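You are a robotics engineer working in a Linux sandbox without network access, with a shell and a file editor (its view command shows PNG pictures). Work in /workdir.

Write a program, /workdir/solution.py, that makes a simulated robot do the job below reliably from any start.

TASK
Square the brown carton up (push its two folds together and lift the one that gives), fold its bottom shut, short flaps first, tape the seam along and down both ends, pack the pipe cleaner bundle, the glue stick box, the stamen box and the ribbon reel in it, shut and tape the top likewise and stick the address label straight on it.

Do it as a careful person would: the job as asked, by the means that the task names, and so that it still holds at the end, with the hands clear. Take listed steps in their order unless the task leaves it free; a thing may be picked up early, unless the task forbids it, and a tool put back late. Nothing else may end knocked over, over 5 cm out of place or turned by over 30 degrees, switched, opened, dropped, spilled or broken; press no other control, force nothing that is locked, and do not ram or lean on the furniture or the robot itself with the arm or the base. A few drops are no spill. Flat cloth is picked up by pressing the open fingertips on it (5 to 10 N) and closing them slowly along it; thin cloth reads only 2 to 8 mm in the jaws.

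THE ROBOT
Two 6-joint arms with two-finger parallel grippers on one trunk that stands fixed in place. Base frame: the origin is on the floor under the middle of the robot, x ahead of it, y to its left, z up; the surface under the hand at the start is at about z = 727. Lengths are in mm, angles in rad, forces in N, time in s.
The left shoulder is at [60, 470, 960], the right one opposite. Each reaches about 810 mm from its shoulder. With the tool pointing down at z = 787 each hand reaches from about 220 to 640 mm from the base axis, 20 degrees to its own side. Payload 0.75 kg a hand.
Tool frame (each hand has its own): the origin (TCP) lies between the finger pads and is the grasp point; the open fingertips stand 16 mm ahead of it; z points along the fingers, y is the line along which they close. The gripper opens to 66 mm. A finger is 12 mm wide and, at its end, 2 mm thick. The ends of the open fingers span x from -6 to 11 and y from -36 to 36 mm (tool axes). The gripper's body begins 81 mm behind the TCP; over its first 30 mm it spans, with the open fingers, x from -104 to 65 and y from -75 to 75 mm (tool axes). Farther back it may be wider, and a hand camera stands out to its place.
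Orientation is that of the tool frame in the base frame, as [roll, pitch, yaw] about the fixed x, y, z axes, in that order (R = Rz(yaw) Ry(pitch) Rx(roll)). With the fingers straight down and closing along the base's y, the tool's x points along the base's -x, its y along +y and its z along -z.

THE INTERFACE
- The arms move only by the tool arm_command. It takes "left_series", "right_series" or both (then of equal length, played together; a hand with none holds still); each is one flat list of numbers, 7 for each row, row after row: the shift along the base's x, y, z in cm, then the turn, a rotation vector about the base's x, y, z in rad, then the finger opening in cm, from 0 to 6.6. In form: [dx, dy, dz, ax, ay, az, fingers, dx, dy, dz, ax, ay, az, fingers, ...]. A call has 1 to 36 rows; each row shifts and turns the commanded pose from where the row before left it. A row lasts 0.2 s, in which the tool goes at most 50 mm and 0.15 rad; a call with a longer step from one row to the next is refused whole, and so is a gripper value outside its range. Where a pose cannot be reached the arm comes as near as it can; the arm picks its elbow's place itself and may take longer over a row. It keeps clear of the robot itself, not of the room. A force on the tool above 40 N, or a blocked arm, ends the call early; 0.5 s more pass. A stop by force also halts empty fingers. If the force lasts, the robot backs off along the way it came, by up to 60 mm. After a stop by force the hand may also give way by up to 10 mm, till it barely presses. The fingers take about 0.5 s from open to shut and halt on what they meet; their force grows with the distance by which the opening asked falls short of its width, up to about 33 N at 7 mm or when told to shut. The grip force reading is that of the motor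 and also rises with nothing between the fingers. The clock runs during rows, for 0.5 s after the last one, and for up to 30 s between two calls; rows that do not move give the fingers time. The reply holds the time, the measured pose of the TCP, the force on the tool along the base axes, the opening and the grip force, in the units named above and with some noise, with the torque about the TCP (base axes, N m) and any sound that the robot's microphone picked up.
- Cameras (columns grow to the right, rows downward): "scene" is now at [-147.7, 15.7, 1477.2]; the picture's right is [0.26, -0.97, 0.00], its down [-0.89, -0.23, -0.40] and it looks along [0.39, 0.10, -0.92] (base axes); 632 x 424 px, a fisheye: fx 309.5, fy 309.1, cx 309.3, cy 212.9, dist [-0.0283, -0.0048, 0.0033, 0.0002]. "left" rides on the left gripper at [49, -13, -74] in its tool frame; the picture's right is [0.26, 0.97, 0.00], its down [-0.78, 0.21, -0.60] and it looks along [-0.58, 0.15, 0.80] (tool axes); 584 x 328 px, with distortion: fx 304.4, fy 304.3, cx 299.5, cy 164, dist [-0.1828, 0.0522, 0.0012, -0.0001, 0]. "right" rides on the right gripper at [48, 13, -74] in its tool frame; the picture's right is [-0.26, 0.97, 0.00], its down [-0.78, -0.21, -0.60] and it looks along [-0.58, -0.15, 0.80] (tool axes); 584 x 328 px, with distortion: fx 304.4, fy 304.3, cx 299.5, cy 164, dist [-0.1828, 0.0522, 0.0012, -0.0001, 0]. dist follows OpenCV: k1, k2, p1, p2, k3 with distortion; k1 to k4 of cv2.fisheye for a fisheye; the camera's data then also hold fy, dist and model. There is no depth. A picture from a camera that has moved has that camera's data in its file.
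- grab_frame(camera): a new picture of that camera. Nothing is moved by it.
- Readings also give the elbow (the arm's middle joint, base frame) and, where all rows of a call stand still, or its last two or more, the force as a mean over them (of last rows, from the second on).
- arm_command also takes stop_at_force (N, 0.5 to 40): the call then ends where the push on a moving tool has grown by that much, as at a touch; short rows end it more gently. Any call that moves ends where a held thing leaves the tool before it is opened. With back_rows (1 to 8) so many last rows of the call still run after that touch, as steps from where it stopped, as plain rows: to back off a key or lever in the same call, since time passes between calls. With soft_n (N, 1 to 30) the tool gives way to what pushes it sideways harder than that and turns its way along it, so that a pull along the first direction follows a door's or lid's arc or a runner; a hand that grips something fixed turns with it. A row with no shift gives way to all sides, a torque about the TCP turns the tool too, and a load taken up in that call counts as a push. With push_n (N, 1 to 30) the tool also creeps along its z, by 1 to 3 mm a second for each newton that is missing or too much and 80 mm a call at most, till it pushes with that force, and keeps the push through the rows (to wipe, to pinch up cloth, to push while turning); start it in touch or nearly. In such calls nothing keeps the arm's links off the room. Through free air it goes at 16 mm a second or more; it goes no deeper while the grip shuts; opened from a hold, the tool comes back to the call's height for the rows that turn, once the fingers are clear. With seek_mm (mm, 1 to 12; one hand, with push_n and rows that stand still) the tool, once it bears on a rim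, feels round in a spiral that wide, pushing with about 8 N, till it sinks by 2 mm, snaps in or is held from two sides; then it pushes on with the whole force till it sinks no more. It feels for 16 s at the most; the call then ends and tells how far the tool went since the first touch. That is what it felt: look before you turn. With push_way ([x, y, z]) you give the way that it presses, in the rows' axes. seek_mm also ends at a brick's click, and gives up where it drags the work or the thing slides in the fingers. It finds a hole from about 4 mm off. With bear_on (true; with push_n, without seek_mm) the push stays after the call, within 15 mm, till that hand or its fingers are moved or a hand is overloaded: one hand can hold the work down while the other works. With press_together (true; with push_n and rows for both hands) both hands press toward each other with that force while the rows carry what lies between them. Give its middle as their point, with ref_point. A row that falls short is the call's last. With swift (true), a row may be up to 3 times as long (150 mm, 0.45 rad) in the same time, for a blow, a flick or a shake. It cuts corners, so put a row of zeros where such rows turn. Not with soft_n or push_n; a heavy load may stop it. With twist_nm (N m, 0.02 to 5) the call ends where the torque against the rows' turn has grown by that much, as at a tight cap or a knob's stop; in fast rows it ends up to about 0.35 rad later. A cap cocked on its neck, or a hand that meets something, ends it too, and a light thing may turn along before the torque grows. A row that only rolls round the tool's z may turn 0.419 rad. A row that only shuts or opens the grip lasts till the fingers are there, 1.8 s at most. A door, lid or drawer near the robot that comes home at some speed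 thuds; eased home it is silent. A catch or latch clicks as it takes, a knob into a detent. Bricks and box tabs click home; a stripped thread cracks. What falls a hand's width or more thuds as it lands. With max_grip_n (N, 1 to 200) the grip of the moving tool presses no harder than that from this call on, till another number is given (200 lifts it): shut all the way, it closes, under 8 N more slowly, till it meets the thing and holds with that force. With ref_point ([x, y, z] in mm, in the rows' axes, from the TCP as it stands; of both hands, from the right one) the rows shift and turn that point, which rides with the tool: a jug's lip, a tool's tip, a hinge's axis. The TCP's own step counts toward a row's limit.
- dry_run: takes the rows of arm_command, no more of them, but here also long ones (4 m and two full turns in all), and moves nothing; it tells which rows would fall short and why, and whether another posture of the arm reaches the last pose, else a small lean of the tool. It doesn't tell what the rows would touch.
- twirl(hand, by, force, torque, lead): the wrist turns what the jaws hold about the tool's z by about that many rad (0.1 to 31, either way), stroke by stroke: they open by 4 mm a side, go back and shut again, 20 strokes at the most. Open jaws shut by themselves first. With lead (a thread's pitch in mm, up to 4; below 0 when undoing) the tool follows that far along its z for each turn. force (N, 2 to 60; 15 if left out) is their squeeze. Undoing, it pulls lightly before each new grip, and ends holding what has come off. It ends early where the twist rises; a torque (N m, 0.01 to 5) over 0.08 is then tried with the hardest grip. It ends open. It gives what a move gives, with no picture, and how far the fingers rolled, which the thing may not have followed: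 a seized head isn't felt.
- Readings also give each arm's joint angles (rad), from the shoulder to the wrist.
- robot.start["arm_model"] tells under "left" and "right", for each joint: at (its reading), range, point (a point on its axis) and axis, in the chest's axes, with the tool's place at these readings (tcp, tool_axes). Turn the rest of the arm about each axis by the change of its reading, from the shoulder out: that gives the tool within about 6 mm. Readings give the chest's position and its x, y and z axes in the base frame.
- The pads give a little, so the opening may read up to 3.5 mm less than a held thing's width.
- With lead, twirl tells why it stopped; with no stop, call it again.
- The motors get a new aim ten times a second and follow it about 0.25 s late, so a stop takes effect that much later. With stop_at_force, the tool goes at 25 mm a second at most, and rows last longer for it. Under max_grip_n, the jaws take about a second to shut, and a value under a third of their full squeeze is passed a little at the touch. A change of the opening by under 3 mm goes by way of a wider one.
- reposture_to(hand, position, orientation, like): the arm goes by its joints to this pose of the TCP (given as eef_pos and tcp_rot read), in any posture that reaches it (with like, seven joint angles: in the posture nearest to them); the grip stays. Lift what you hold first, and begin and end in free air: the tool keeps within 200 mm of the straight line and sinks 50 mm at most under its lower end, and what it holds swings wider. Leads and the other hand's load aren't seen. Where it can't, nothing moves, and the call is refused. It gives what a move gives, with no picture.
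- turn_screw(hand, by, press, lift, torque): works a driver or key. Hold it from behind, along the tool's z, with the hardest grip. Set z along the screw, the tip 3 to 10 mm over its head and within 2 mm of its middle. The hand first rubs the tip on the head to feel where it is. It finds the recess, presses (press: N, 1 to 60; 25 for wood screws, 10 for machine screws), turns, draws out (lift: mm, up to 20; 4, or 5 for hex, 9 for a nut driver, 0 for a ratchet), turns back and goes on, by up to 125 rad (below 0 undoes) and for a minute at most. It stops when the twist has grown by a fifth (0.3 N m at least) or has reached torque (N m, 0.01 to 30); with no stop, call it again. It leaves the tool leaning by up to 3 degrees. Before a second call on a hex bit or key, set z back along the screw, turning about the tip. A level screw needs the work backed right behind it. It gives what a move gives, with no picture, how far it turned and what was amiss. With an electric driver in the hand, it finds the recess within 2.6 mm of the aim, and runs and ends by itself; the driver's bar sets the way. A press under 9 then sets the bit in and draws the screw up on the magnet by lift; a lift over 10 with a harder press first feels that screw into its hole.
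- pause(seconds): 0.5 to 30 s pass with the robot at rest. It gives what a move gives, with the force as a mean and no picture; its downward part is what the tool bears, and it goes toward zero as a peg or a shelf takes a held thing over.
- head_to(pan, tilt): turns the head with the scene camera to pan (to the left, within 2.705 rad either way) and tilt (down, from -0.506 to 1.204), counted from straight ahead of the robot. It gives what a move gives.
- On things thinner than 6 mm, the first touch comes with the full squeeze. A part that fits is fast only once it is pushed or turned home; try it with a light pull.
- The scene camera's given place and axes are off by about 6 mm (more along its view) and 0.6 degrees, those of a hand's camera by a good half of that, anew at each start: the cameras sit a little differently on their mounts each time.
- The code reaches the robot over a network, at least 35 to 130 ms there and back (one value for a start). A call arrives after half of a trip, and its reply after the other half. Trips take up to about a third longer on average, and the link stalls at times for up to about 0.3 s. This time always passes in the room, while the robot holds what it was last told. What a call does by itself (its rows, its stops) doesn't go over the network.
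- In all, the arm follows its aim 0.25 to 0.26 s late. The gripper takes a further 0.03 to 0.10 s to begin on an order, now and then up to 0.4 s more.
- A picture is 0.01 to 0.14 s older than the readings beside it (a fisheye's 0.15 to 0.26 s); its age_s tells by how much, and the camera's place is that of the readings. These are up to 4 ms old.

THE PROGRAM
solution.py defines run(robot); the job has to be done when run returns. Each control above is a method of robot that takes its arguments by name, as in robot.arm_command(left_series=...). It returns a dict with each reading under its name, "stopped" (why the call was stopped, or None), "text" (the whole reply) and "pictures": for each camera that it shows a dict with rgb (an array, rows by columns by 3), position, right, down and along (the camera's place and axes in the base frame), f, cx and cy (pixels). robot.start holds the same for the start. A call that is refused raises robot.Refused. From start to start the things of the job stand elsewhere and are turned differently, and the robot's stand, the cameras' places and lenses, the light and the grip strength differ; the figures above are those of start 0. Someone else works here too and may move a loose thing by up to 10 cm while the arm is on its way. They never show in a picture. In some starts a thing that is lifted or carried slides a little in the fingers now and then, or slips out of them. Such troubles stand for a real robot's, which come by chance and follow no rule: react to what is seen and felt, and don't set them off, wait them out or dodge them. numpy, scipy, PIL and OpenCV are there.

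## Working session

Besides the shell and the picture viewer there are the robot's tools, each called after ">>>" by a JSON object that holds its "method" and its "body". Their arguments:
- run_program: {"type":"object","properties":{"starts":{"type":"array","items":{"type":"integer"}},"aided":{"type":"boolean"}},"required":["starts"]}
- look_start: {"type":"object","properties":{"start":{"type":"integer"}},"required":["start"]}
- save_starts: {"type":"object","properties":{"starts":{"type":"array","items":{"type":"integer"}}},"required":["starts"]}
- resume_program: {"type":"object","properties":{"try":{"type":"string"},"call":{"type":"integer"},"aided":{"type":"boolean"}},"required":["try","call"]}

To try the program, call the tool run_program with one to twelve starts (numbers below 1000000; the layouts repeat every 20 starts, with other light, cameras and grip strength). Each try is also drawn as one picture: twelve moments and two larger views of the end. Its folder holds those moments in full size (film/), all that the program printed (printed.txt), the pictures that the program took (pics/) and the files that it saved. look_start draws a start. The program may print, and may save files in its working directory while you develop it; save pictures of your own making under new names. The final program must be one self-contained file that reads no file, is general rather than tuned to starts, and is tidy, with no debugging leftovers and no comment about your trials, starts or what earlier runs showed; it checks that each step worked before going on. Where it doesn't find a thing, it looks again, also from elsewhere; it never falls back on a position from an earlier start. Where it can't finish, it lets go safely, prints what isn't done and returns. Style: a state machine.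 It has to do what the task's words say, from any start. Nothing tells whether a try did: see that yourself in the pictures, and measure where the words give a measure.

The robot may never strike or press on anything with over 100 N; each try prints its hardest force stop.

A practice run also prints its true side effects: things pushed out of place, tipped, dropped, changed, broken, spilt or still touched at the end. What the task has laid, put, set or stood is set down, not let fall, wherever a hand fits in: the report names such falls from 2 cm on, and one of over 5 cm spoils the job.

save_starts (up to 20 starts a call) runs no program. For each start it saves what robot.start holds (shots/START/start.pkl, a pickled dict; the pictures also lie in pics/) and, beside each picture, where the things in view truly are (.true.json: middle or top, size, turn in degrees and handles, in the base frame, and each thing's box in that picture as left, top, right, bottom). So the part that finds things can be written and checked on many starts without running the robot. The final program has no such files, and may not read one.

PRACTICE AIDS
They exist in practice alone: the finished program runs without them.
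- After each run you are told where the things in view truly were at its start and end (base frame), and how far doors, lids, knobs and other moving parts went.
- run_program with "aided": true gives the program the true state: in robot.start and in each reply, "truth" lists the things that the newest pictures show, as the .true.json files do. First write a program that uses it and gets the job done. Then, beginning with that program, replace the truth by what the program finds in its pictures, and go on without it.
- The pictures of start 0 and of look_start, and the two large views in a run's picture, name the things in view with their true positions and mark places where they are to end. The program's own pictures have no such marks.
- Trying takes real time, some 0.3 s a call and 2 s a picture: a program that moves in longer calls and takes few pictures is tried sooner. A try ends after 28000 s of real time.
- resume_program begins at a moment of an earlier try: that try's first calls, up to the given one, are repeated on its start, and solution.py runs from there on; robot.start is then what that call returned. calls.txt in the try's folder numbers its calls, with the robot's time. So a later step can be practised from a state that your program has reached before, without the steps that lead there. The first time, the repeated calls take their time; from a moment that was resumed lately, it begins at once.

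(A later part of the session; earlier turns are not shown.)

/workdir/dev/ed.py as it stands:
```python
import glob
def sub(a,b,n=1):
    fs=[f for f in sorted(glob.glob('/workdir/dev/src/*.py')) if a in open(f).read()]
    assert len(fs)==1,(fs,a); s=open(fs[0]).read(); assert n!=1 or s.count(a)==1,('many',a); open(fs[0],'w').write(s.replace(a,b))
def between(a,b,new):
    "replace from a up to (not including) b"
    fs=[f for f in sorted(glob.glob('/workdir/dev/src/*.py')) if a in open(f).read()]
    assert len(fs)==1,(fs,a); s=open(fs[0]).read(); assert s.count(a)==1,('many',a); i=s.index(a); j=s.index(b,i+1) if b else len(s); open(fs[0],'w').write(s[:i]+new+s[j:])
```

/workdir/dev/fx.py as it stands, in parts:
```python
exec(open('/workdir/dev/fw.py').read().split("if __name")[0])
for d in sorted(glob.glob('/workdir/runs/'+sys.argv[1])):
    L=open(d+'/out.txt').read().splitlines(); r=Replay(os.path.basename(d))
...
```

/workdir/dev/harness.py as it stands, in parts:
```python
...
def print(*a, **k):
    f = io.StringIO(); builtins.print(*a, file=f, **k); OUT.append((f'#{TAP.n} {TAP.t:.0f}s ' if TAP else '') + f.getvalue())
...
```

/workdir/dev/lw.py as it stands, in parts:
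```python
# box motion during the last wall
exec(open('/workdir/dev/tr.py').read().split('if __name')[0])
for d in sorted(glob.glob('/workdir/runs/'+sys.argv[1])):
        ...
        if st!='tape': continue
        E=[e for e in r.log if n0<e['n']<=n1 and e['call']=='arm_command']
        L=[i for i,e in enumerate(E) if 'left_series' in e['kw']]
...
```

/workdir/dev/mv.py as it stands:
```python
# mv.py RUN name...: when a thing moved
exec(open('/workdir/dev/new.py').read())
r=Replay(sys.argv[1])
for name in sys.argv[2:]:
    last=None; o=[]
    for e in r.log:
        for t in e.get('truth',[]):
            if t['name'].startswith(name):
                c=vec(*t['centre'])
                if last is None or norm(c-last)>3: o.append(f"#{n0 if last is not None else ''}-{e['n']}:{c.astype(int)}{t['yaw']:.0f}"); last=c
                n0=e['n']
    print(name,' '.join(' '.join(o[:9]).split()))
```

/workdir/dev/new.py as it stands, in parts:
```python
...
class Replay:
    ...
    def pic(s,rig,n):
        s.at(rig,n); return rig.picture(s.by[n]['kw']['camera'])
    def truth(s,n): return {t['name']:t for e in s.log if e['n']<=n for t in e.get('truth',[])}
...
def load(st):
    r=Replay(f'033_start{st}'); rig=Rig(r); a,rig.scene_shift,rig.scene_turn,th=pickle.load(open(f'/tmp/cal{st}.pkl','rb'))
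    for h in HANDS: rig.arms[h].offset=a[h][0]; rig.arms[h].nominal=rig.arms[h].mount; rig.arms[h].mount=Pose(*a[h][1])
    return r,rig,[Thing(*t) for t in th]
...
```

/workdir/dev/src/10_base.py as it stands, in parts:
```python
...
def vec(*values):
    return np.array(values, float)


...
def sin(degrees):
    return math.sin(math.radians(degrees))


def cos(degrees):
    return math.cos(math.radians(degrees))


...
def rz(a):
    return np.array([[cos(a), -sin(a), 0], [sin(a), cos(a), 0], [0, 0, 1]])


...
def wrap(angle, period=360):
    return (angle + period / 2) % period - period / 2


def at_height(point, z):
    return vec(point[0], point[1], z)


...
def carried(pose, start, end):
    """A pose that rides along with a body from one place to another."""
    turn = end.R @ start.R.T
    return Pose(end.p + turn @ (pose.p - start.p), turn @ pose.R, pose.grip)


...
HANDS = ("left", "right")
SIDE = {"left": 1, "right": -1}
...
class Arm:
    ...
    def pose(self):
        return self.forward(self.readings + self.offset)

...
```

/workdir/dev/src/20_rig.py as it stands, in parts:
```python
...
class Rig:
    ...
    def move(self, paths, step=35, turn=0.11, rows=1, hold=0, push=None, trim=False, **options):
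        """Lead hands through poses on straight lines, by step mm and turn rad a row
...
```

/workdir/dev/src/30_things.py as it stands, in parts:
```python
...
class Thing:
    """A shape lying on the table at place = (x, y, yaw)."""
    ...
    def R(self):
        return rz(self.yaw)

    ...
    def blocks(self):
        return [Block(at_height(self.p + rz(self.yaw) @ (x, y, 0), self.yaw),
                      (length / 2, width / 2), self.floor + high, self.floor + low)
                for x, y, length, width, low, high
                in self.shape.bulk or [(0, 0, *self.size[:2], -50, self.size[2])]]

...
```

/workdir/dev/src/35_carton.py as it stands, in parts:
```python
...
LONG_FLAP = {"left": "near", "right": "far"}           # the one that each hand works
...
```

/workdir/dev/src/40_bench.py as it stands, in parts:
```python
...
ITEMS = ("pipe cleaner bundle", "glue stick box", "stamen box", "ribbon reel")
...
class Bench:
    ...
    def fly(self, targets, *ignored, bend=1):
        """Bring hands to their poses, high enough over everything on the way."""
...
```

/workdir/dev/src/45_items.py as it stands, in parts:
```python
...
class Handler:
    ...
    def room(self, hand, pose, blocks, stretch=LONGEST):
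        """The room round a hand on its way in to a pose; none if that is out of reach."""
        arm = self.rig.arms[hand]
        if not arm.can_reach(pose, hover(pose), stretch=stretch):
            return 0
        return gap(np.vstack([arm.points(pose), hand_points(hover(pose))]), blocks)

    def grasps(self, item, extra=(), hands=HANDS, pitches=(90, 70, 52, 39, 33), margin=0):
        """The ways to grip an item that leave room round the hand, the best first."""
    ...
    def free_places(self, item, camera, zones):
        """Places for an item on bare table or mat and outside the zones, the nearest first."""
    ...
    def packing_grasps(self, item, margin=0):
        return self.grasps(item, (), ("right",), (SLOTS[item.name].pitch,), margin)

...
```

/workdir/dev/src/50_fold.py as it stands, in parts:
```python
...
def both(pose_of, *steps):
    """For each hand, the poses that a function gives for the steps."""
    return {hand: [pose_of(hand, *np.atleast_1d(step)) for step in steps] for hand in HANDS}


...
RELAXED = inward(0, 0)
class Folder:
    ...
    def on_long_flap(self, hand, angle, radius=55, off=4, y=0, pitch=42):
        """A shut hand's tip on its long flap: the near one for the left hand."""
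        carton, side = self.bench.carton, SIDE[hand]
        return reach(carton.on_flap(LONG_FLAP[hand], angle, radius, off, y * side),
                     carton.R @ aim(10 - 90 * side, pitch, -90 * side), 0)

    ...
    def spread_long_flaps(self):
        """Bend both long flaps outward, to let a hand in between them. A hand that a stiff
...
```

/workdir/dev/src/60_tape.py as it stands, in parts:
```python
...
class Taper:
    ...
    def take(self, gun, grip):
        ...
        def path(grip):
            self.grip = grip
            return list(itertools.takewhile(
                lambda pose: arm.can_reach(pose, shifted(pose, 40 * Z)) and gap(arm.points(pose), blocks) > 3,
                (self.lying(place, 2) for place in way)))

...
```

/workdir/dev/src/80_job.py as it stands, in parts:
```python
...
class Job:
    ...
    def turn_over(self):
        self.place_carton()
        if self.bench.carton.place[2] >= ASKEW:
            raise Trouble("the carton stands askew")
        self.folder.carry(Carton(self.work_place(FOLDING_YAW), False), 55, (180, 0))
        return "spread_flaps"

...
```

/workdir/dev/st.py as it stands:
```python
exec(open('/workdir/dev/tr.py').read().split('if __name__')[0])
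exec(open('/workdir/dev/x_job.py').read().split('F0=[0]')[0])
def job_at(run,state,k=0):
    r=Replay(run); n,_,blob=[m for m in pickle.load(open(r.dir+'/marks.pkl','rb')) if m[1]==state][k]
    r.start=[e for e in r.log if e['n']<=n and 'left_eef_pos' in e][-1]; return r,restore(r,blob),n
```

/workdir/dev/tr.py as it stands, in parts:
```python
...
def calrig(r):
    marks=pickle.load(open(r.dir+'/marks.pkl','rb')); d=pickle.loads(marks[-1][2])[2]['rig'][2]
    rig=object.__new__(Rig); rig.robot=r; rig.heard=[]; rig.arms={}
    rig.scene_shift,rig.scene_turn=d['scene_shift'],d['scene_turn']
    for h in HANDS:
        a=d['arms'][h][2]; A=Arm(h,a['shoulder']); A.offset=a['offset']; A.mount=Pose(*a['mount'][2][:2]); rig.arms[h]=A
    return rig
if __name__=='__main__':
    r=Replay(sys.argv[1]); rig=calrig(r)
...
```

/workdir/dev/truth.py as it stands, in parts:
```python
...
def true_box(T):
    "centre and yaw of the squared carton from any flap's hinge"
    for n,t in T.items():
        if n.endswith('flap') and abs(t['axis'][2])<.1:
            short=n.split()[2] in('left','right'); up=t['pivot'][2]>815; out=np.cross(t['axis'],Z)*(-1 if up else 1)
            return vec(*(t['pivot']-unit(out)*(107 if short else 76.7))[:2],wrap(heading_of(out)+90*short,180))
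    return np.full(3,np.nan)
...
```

```bash
cd /workdir/dev; python3 tr.py 060_start38 323 328 | sed 's/ [a-z]*bf=90//g; s/ [lr]w=[0-9]*//g; s/ w0//g'; cat > sp.py <<'EOF'
exec(open('/workdir/dev/tr.py').read().split('if __name')[0])
for d in sorted(glob.glob('/workdir/runs/'+sys.argv[1])):
    r=Replay(os.path.basename(d)); M=pickle.load(open(d+'/marks.pkl','rb')); rig=calrig(r)
    for (n0,st,_),(n1,_,_) in zip(M,M[1:]):
        if st!='spread_flaps' or r.by[n1]['call']!='arm_command': continue
        k=max(f for f,c in r.frames if f<n1); s=f"{d[-7:]} {n1-k}"
        for n in (n1-2,n1-1):
            e=r.by[n]; rig.take(e); T=r.truth(n); b=true_box(T); s+=' |'
            for h in HANDS: P=rig.arms[h].pose(); s+=f" {((P.p+16*P.R[:,2]-at_height(b,830.7))@rz(b[2])).round().astype(int)}".replace('  ',' ')
            s+=f" {T['brown carton back top flap']['now']:.0f} {T['brown carton front top flap']['now']:.0f} box{(b-true_box(r.truth(k))).round().astype(int)}"
        print(s.replace('  ',' ').replace('[ ','['))
EOF
python3 sp.py '060_*'
```

```text
323  717 L[312.8 -154.  932.7] F[-4 8 -1] R[413.5 -153.8 934.1] F[-4 -2 0] C[ 442 -199  779] y0 t90
324  718 L[309.5 -154.  881.5] F[5 -9 0] R[424.9 -151.2 890.1] F[0 1 4] C[ 442 -199  779] y0 t90
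325  720 L[269.5 -148.7 874.4] F[10 -7 2] R[476.8 -151.6 875.1] F[-8 -1 3] C[ 439 -196  779] y0 t90 ftf=-45 btf=-32
326  722 L[202.9 -164.1 871.8] F[0 -4 -1] R[485.3 -162.7 872.5] F[-2 -1 1] C[ 361 -166  779] y18 t90 btf=-12 ftf=-23
327  724 L[225.2 -158.8 830.3] F[-2 -4 16] R[490.7 -151.2 822.8] F[1 0 1] C[ 359 -135  814] y16 t92 btf=-11 ltf=54
328  727 L[264. -153.7 933.6] F[0 0 -3] R[463.9 -151.8 930.8] F[1 1 -3] C[ 348 -161  779] y-1 t90 btf=-9 ltf=20 ftf=-23
_start1 6 | [-138 45 42] [114 41 42] -59 -47 box[0 2 1] | [-145 47 -12] [127 41 -3] -103 -96 box[1 3 1]
start11 5 | [-105 42 46] [117 39 42] -44 -45 box[-2 2 -1] | [-123 42 -4] [131 41 -3] -97 -95 box[-2 2 -1]
start20 6 | [-140 31 44] [112 39 44] -56 -42 box[-3 3 1] | [-147 35 -13] [124 41 -1] -103 -94 box[3 4 1]
start23 6 | [-135 40 40] [113 41 44] -60 -44 box[0 3 0] | [-143 41 -11] [129 43 -4] -102 -95 box[-1 3 -1]
start26 6 | [-144 45 46] [108 39 44] -56 -46 box[-2 4 3] | [-150 49 -15] [124 41 -3] -105 -98 box[-1 5 2]
start28 5 | [-118 40 46] [105 37 44] -46 -41 box[0 4 1] | [-134 42 -4] [120 38 -3] -96 -97 box[0 4 1]
start29 6 | [-92 56 43] [133 38 38] -32 -59 box[-14  0  2] | [-90 53 8] [146 37 -6] -71 -97 box[-19  1  3]
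start29 5 | [-122 54 22] [126 44 -1] -69 -94 box[0 0 0] | [-126 53 -6] [127 44 -5] -100 -99 box[0 0 0]
start30 5 | [-108 48 45] [111 46 43] -47 -40 box[1 3 1] | [-130 47 -2] [129 46 -2] -95 -98 box[1 3 1]
start34 6 | [-145 50 38] [111 40 43] -60 -45 box[1 1 2] | [-320 -28 -21] [-79 35 -10] -26 -21 box[188 -8 -19]
start34 5 | [-126 51 33] [120 46 32] -60 -59 box[0 0 0] | [-135 53 -8] [129 45 -2] -98 -96 box[0 -1 1]
start35 6 | [-183 38 43] [89 39 40] -26 -19 box[27 4 1] | [-170 49 -21] [74 45 -10] -26 -21 box[50 6 0]
start35 5 | [0 276 193] [-20 -236 157] -24 -20 box[0 0 0] | [1 277 193] [-20 -236 157] -24 -20 box[0 0 0]
start35 5 | [-75 56 25] [186 -5 6] -26 -19 box[-52  7 13] | [-76 40 28] [180 -10 -13] -26 -19 box[-53 12 14]
start35 6 | [-114 50 26] [125 53 21] -66 -69 box[-1 0 -1] | [-119 51 -9] [129 52 -6] -108 -100 box[-1 0 -1]
start38 6 | [-75 58 41] [190 -39 42] -12 -23 box[-76 10 18] | [-62 -203 0] [192 -281 -8] -11 -23 box[-150 255  16]
start38 6 | [-137 47 41] [121 47 28] -59 -63 box[-2 1 -1] | [-146 46 -9] [129 48 -5] -100 -99 box[-4 2 -2]
```

```bash
cd /workdir/dev; python3 - <<'EOF'
exec(open('ed.py').read())
between('    def spread_long_flaps(self):',None,'''    def spread_long_flaps(self):
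        """Bend both long flaps outward, to let a hand in between them. The fingers slide
        toward the hinges on the way, which keeps the carton down on the mat."""
        rig, carton = self.rig, self.bench.carton

        def angle(hand, by):
            return max(min(0, carton.flaps[LONG_FLAP[hand]] + 8) - by, -100)

        def inside(hand, by, radius):
            return self.on_long_flap(hand, angle(hand, by), radius, -4, 45 * SIDE[hand], 60)

        def bend(force, *steps):
            last = {hand: angle(hand, steps[-1][0]) for hand in HANDS}
            rig.move(both(inside, *steps), step=8, push={
                hand: force * carton.R @ (-SIDE[hand] * cos(last[hand]), 0, sin(last[hand])) for hand in HANDS})

        self.bench.fly({hand: inside(hand, -12, 105) for hand in HANDS})
        rig.move(both(inside, (-15, 62)), step=15)
        bend(4.3, (0, 59), (17, 57), (35, 53))
        bend(5.6, (58, 47))
        bend(4, (80, 46), (100, 47))
        carton.flaps.update(near=-48, far=-48)
        rig.move(both(inside, (40, 48), (20, 52), (0, 55), (-25, 105)), step=12, push=RELAXED)
''')
EOF
cat > g1.py <<'EOF'
exec(open('/workdir/dev/st.py').read())
r,job,n=job_at('060_start38','pack',-2)
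k=[f for f,c in r.frames if f>n][0]; cam=r.pic(job.rig,k); b=job.bench; H=job.handler
print({k:t.place for k,t in b.things.items()},b.carton.place)
for place in (b.carton.place,vec(360,-198,2)):
  b.carton.place=place
  for name in job.loose:
    it=b.things[name]; G=list(H.grasps(it)); F=[t for t in H.free_places(it,cam,())]
    print(name,len(G),len(F),len([t for t in F[:400] if any(H.packing_grasps(t,6))]))
EOF
python3 g1.py;  f(){ sed 's/[a-z]*bf=[0-9]*//g; s/[lr]w=[0-9]*//g; s/  */ /g; s/ [0-9]*s / /'; }; ./pr 060_start30 110 | grep -v roller | f | grep -v "check_packed\|packed \[" | awk '{n=substr($1,2)+0} (n<130 && /pick|put/) || n>262' | cut -c1-100; python3 mv.py 060_start30 "stamen box"
```

```text
{'mat': array([ 402.2, -328.3,    0.1]), 'label': array([500.3, -23.8, -11.1]), 'pipe cleaner bundle': array([553.8,  86.5,  -0.7]), 'stamen box': array([251.2, -20. ,   0.9]), 'tape gun': array([ 581.7, -689.9,    5.4])} [ 362.  -122.    -1.8]
pipe cleaner bundle 7 1243 326
stamen box 0 1756 213
pipe cleaner bundle 7 922 320
stamen box 27 1538 257
#38 pick pipe cleaner bundle left [334.1 -23.3 753. ] 36.2
#44 put [565. 190. 753.]
#267 fit [ 357. -196.5 0.8] err [0.3 3.5 0.8] 0.37 [-46, -58, 2, 0]
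#269 spot stamen box True 1 [ 1.1 -0.5 -0.2] 1.0
#272 pick stamen box left [293.2 144.9 756. ] 0.0
#272 == pack -> None 
#272 pack: the fingers missed the stamen box
#280 fit [ 357.5 -196.5 0.8] err [0.8 3.5 0.8] 0.37 [-46, -58, 2, 0]
#282 spot stamen box False 1
#282 pick stamen box left [253.1 149.7 757.1] 65.8
#282 == pack -> None btf=-47 
#282 pack: the stamen box is no longer where it was
#290 fit [ 357.5 -197.5 0.2] err [0.8 2.5 0.2] 0.37 [-46, -58, 2, 0]
#292 spot stamen box False 1
#292 pick stamen box left [253. 149.9 757.1] 65.8
#292 == pack -> None btf=-47 
#292 pack: the stamen box is no longer where it was
#300 fit [ 357.5 -197.5 0.5] err [0.8 2.5 0.5] 0.37 [-46, -58, 2, 0]
#302 spot stamen box False 1
#302 pick stamen box left [253.1 149.6 757.1] 65.8
#302 == pack -> None btf=-47 
#302 pack: the stamen box is no longer where it was
stamen box #-0:[293 146 739]-111 #269-270:[261 146 739]-111 #270-271:[238 144 744]-111 #271-272:[259 136 749]-105 #273-274:[250 138 749]-105
```

```bash
cd /workdir/dev; sed -n 110,215p src/30_things.py; cat > g1.py <<'EOF'
exec(open('/workdir/dev/st.py').read())
r,job,n=job_at('060_start38','pack',-2)
k=[f for f,c in r.frames if f>n][0]; cam=r.pic(job.rig,k); b=job.bench; H=job.handler
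name=ITEMS[0]; it=b.things[name]; G=list(H.grasps(it))
for g in G: print(g.hand,g.pose.p,g.pose.R[:,2].round(2).tolist(),g.pose.grip)
F=[t for t in list(H.free_places(it,cam,())) if any(H.packing_grasps(t,6))]
best=[]
for there in F:
  for grasp,turn in itertools.product(G,(0,180)):
    goal=Thing(name,there.place+Z*turn,there.floor)
    if abs(wrap(goal.yaw-it.yaw))<=90: best.append((H.room(grasp.hand,carried(grasp.pose,it,goal),b.blocks(name)),*goal.place))
print(len(F),np.array(sorted(best)[-3:]),[t.place for t in F[:3]])
EOF
python3 g1.py
```

```text
        not just outside. What is hidden counts neither way."""
        total, chance = 0, 0 if self.radius > 200 else 0.5
        for part in self.shape.parts:
            points, out = self.rim(part, camera.p, places, 36)
            image = np.dstack([camera.colour(part.colours), camera.clear])
            inner, outer = (sample(image, camera.project(points + k * out)) for k in (-margin, margin))
            total += (((inner - outer)[..., 0] - chance) * inner[..., 1] * outer[..., 1]).mean(-1)
        return total / len(self.shape.parts) / (1 - chance)

    def edges(self, camera, window):
        """Where the picture shows the silhouette, up to window mm from where it is
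        expected: points in the thing's frame, their pixels, and normals in the picture."""
        found = []
        for part in self.shape.parts:
            points, out = self.rim(part, camera.p, count=int(30 + self.radius / 2.5))
            pixels = camera.project(points)
            normals = (camera.project(points + np.cross(Z, out)) - pixels) @ [[0, 1], [-1, 0]]
            normals /= np.linalg.norm(normals, axis=1, keepdims=True) + 1e-9
            scale = ((camera.project(points + out) - pixels) * normals).sum(1)
            normals *= np.sign(scale)[:, None]
            span = max(2.0, window * camera.focal[0] / np.linalg.norm(points - camera.p, axis=1).mean())
            steps = np.arange(-span - 3, span + 3.1, 0.5)
            lines = pixels[:, None] + steps[:, None] * normals[:, None]
            rgb, own, clear = (sample(image, lines) for image in
                               (camera.rgb, camera.colour(part.colours), camera.clear))
            slope = np.linalg.norm(rgb[:, 8:-4] - rgb[:, 4:-8], axis=2)
            fitting = own[:, :-12] * (clear - own)[:, 12:] > 0.6
            best = (slope * fitting)[:, 1:-1].argmax(1) + 1
            each = np.arange(len(best))
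            before, peak, after = (slope[each, best + k] for k in (-1, 0, 1))
            good = (fitting[each, best] & (peak > np.maximum(before, after)) & (peak > 15)
                    & ((points - camera.p) @ camera.R[:, 2] > 30))
            at = steps[best + 6] + 0.25 * (after - before) / np.maximum(2 * peak - before - after, 1e-3)
            found.append(np.hstack([(points - self.p) @ rz(self.yaw),
                                    pixels + at[:, None] * normals, normals])[good])
        return np.vstack(found)


def edge_errors(camera, place, floor, edges):
    points = at_height(place, floor) + edges[:, :3] @ rz(place[2]).T
    return ((camera.project(points) - edges[:, 3:5]) * edges[:, 5:]).sum(1)


def refine(thing, cameras):
    """Settle a thing's place on its edges in the pictures."""
    for window in (9, 5, 3):
        seen, start = [thing.edges(camera, window) for camera in cameras], thing.place
        thing.place = least_squares(
            lambda place: np.concatenate([edge_errors(camera, place, thing.floor, edges)
                                          for camera, edges in zip(cameras, seen)]
                                         + [(place - start) / 15]),
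            start, loss="cauchy", f_scale=window / 4).x
    thing.score = max(thing.match(camera, thing.place, 9) for camera in cameras)
    return thing


def find_mat(cameras):
    """Much of the mat's edge is hidden, so take the nearest place that covers all that shows of it."""
    mat = Thing("mat")
    points = lattice(range(0, 750, 3), range(-660, 180, 3), (MAT,)).reshape(250, -1, 3)
    shown = np.max([sample(c.colour(mat.shape.parts[0].colours), c.project(points)) for c in cameras], axis=0)
    covered = cv2.boxFilter(shown, -1, (mat.size[1::-1] / 3).astype(int), normalize=False,
                            borderType=cv2.BORDER_CONSTANT)
    mat.place = at_height(points.reshape(-1, 3)[(covered - points[..., 0] / 3).argmax()], 0)
    return refine(mat, cameras)


def find(name, cameras, middle, spread, yaws=None, taken=()):
    """The best place for a thing within spread of a middle; its score says how good it is."""
    if name == "mat":
        return find_mat(cameras)
    thing = Thing(name)
    spots = lattice(*(np.arange(m - s, m + s + 1, 7) for m, s in zip(middle, np.broadcast_to(spread, 2))))
    spots = spots[gaps(np.insert(spots, 2, TABLE, axis=1), taken) > 5]
    if not len(spots):
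        return thing
    part = thing.shape.parts[0]
    anchor = part.outline.mean(0) @ (1, 1j)
    if name != "flat carton":
        near = spots[:, None] + np.vstack([disc(15)[::5], disc(35)[::3]])
        near = np.dstack([near, np.full(near.shape[:2], TABLE + np.max(part.high))])
        telltale = "red" if "red" in part.colours else part.colours
        amount = sum(sample(c.colour(telltale), c.project(near)).mean(1) for c in cameras)
        spots = spots[amount >= min(0.15, amount.max() / 3)]
    first, last = yaws or (0, thing.shape.period)
    best = -math.inf
    for yaw in np.arange(first, last + 1, 700 / thing.radius):
        back = anchor * np.exp(1j * math.radians(yaw))
        places = np.column_stack([spots - (back.real, back.imag), np.full(len(spots), yaw)])
        scores = sum(np.maximum(thing.match(camera, places, 7), -0.1) for camera in cameras)
        if scores.max() > best:
            best, thing.place = scores.max(), places[scores.argmax()]
    return refine(thing, cameras)


# ------------------------------------------------------------- calibration

Shot = namedtuple("Shot", "name camera readings")
ARM_DOUBT = vec(0.015, 0.015, 0.015, 0.015, 0.04, 0.08, 3, 3, 3, 0.005, 0.005, 0.005)
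SCENE_DOUBT = vec(6, 6, 10, 0.01, 0.01, 0.01)
FINGER_CORNERS = np.array([(7.1, -33.4, 16.2), (7.1, 33.4, 16.2)])


def fingertips(cameras, mount):
    """The pixels of the open fingers' corners, which stay put while all else moves."""
    mean = np.mean([camera.rgb[..., 0] for camera in cameras], axis=0).astype(np.uint8)
left [548.4  89.9 753.7] [0.34, -0.22, -0.92] 60.0
left [548.4  89.9 753.7] [0.34, -0.22, -0.92] 48.0
left [544.   89.4 753. ] [0.61, -0.18, -0.77] 48.0
left [513.4  90.6 752.6] [-0.0, -0.22, -0.97] 48.0
left [508.   90.4 753.7] [0.34, -0.22, -0.92] 48.0
left [507.9  87.  754.1] [0.34, -0.0, -0.94] 48.0
left [501.   87.1 751.7] [0.78, -0.01, -0.63] 48.0
1169 [[   0.  565. -260.  270.]
 [   0.  565. -260.  270.]
 [   0.  565. -260.  270.]] [array([ 550., -275.,   45.]), array([ 565., -260.,   90.]), array([ 535., -290.,    0.])]
```

```bash
cd /workdir/dev; wc -l src/*.py; cat src/45_items.py
```

```text
   303 src/10_base.py
   234 src/20_rig.py
   270 src/30_things.py
   146 src/35_carton.py
   174 src/40_bench.py
   153 src/45_items.py
   284 src/50_fold.py
   332 src/60_tape.py
   286 src/80_job.py
  2182 total


# ------------------------------------------------------------ loose things

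GRIP_DEPTH = 13
# Sideways leans, the jaws' play and the share off the middle, from the plain grip to the cramped one.
GRIP_STYLES = (((0,), 24, 0), ((0,), 12, 0), ((-13, 13), 24, 0), ((-13, 13), 12, 0), ((0, -13, 13), 12, 0.4))
Grasp = namedtuple("Grasp", "hand pose")
# Each item's place in the carton, and how the hand stands there to fit between the flaps.
Slot = namedtuple("Slot", "x y headings pitch lean")
SLOTS = dict(zip(ITEMS, (Slot(0, -56, (0, 180), 86, -18), Slot(0, 55, (0, 180), 86, 18),
                         Slot(-33, 0, (180,), 78, 0), Slot(33, 0, (0,), 78, 0))))


def grip_pose(item, turn, pitch, lean, play, back):
    """Open jaws across the top of an item, back of its middle by a share of its overlength."""
    length, width, height = item.size
    frame = rz(item.yaw + turn)
    tip = vec(back * (width - length), 0, max(height - GRIP_DEPTH + 6 * cos(pitch), 5 + abs(lean) / 3))
    return reach(item.p + frame @ tip, frame @ rx(lean) @ aim(0, pitch), min(OPEN, width + play))


def hover(pose):
    return shifted(pose, pose.R @ (20, 0, -75))


class Handler:
    """Picks items up and sets them down."""

    def __init__(self, bench):
        self.bench, self.rig = bench, bench.rig
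        self.taken_at = None

    def room(self, hand, pose, blocks, stretch=LONGEST):
        """The room round a hand on its way in to a pose; none if that is out of reach."""
        arm = self.rig.arms[hand]
        if not arm.can_reach(pose, hover(pose), stretch=stretch):
            return 0
        return gap(np.vstack([arm.points(pose), hand_points(hover(pose))]), blocks)

    def grasps(self, item, extra=(), hands=HANDS, pitches=(90, 70, 52, 39, 33), margin=0):
        """The ways to grip an item that leave room round the hand, the best first."""
        blocks = self.bench.blocks(item.name, *["carton"] * bool(extra)) + list(extra)
        for leans, play, back in GRIP_STYLES:
            found = []
            for pitch, hand, lean, turn in itertools.product(pitches, hands, leans,
                                                             range(0, 360, item.shape.period or 15)):
                pose = grip_pose(item, turn, pitch, lean, play, back)
                room = self.room(hand, pose, blocks, LONGEST - 2 * margin)
                if room > 3 + margin:
                    merit = min(room, 12) + pitch / 10 - abs(self.rig.arms[hand].inverse(pose)[5])
                    found.append((merit, Grasp(hand, pose)))
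            yield from (grasp for _, grasp in sorted(found, key=lambda entry: -entry[0]))

    def pick(self, name, grasp):
        """Look at an item from close by and grip it. Gives the item and the hand's pose."""
        hand, planned = grasp.hand, self.bench.things[name]
        self.bench.park(*(other for other in HANDS if other != hand))
        self.bench.fly({hand: hover(grasp.pose)})
        close_by = Search(planned.p[:2], 21, (planned.yaw - 12, planned.yaw + 12), 0.4)
        if not self.bench.spot(name, [self.rig.picture(hand)], close_by):
            raise Trouble(f"the {name} is no longer where it was")
        item = self.bench.things[name]
        if not item.shape.period:
            item.place[2] = planned.yaw
        pose = carried(grasp.pose, planned, item)
        self.rig.move({hand: shifted(pose, -30 * pose.R[:, 2])}, trim=True)
        self.rig.move({hand: pose}, step=10)
        self.rig.move({hand: pose._replace(grip=0)}, hold=6, max_grip_n=18)
        if self.rig.width(hand) < 12:
            raise Trouble(f"the fingers missed the {name}")
        del self.bench.things[name]
        self.rig.arms[hand].carry((item.footprint() - pose.p) @ pose.R, 0.5)
        self.taken_at = pose._replace(grip=0)
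        covered = PLATFORM[-1, 0] + 16 - item.footprint()[:, 0].min()
        if covered > 0:                            # draw it out from under the platform
            self.rig.move({hand: [shifted(pose, (x, 0, 14), 0) for x in (0, covered)]}, step=8)
        return item, self.taken_at

    def put(self, hand, pose):
        """Lower what a hand holds till it is borne, and let go of it."""
        self.rig.lower(hand, shifted(pose, -1.5 * Z))
        self.rig.release(hand, 9)

    def put_back(self, hand):
        self.bench.fly({hand: shifted(self.taken_at, Z * 35)})
        self.put(hand, self.taken_at)

    def free_places(self, item, camera, zones):
        """Places for an item on bare table or mat and outside the zones, the nearest first."""
        blocks = [block._replace(bottom=0) for block in (*self.bench.blocks(item.name), *zones)]
        bare = camera.colour("brown orange slate")
        mat = self.bench.things["mat"].blocks()
        places = lattice(range(250, 580, 15), range(-560, 330, 15), (0, 90, 45, -45))
        for place in sorted(places, key=lambda place: norm(place[:2] - item.p[:2]) + abs(place[2]) / 3):
            there = Thing(item.name, place, self.bench.floor_at(place))
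            if gap(there.footprint(), blocks) > 22:
                around = np.vstack([there.footprint(margin) for margin in (-10, 10, 28)])
                unknown = around[gaps(around, blocks + item.blocks() + mat) > 28]
                if not len(unknown) or sample(bare, camera.project(unknown)).mean() > 0.97:
                    yield there

    def shift(self, name, camera, zones, suits):
        """Move an item to the nearest free place that suits. False if there is no way to."""
        item = self.bench.things[name]
        grasps = list(self.grasps(item))
        for there in filter(suits, self.free_places(item, camera, zones) if grasps else ()):
            for grasp, turn in itertools.product(grasps, range(0, 360, item.shape.period or 45)):
                goal = Thing(name, there.place + Z * turn, there.floor)
                if (abs(wrap(goal.yaw - item.yaw)) <= 90
                        and self.room(grasp.hand, carried(grasp.pose, item, goal), self.bench.blocks(name)) > 8):
                    item, pose = self.pick(name, grasp)
                    end = carried(pose, item, goal)
                    self.bench.fly({grasp.hand: shifted(end, Z * 35)})
                    self.put(grasp.hand, end)
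                    self.bench.things[name] = goal
                    self.rig.back_off(grasp.hand, 50)
                    return True
        return False

    def packing_grasps(self, item, margin=0):
        return self.grasps(item, (), ("right",), (SLOTS[item.name].pitch,), margin)

    def stowed(self, item, pose):
        """The pose in which a hand that grips an item like this sets it down in its slot."""
        slot, carton = SLOTS[item.name], self.bench.carton
        turn, lean = heading_of(pose.R[:, 1]) - 90 - item.yaw, math.degrees(math.asin(pose.R[2, 1]))
        tilt, heading = min(((slot.lean - lean * cos(heading), heading) for heading in slot.headings),
                            key=lambda way: round(abs(way[0])))
        floor = MAT + CARD * (2 if slot.y else 1) + item.size[1] / 2 * abs(sin(tilt))
        return carried(pose, item, Pose(at_height(carton.at(slot.x, slot.y, 0), floor),
                                        carton.R @ rx(tilt) @ rz(heading - turn)))

    def pack(self, name, grasp):
        end = self.stowed(*self.pick(name, grasp))
        inset = shifted(end, -13 * np.sign(SLOTS[name].y) * self.bench.carton.R[:, 1])
        self.bench.fly({"right": shifted(inset, Z * 190)})
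        self.rig.move({"right": shifted(inset, Z * 125)}, step=20, trim=True)
        self.rig.move({"right": shifted(inset, Z * 30)}, step=14)
        self.put("right", end)
        self.rig.move({"right": shifted(self.rig.arms["right"].goal, Z * 190)}, step=22)

    def see_packed(self, names):
        """Those of the items that show in their slots."""
        carton = self.bench.carton
        self.bench.fly({"right": self.bench.view_from("right", at_height(carton.top, MAT), 330)})
        camera, seen = self.rig.picture("right"), []
        for name in names:
            slot, part = SLOTS[name], SHAPES[name].parts[0]
            around = lattice(range(-24, 25, 4), range(-24, 25, 4), (part.high - 98,)) + (slot.x, slot.y, 0)
            if sample(camera.colour(part.colours), camera.project(carton.top + around @ carton.R.T)).mean() > 0.15:
                seen.append(name)
        return seen
```

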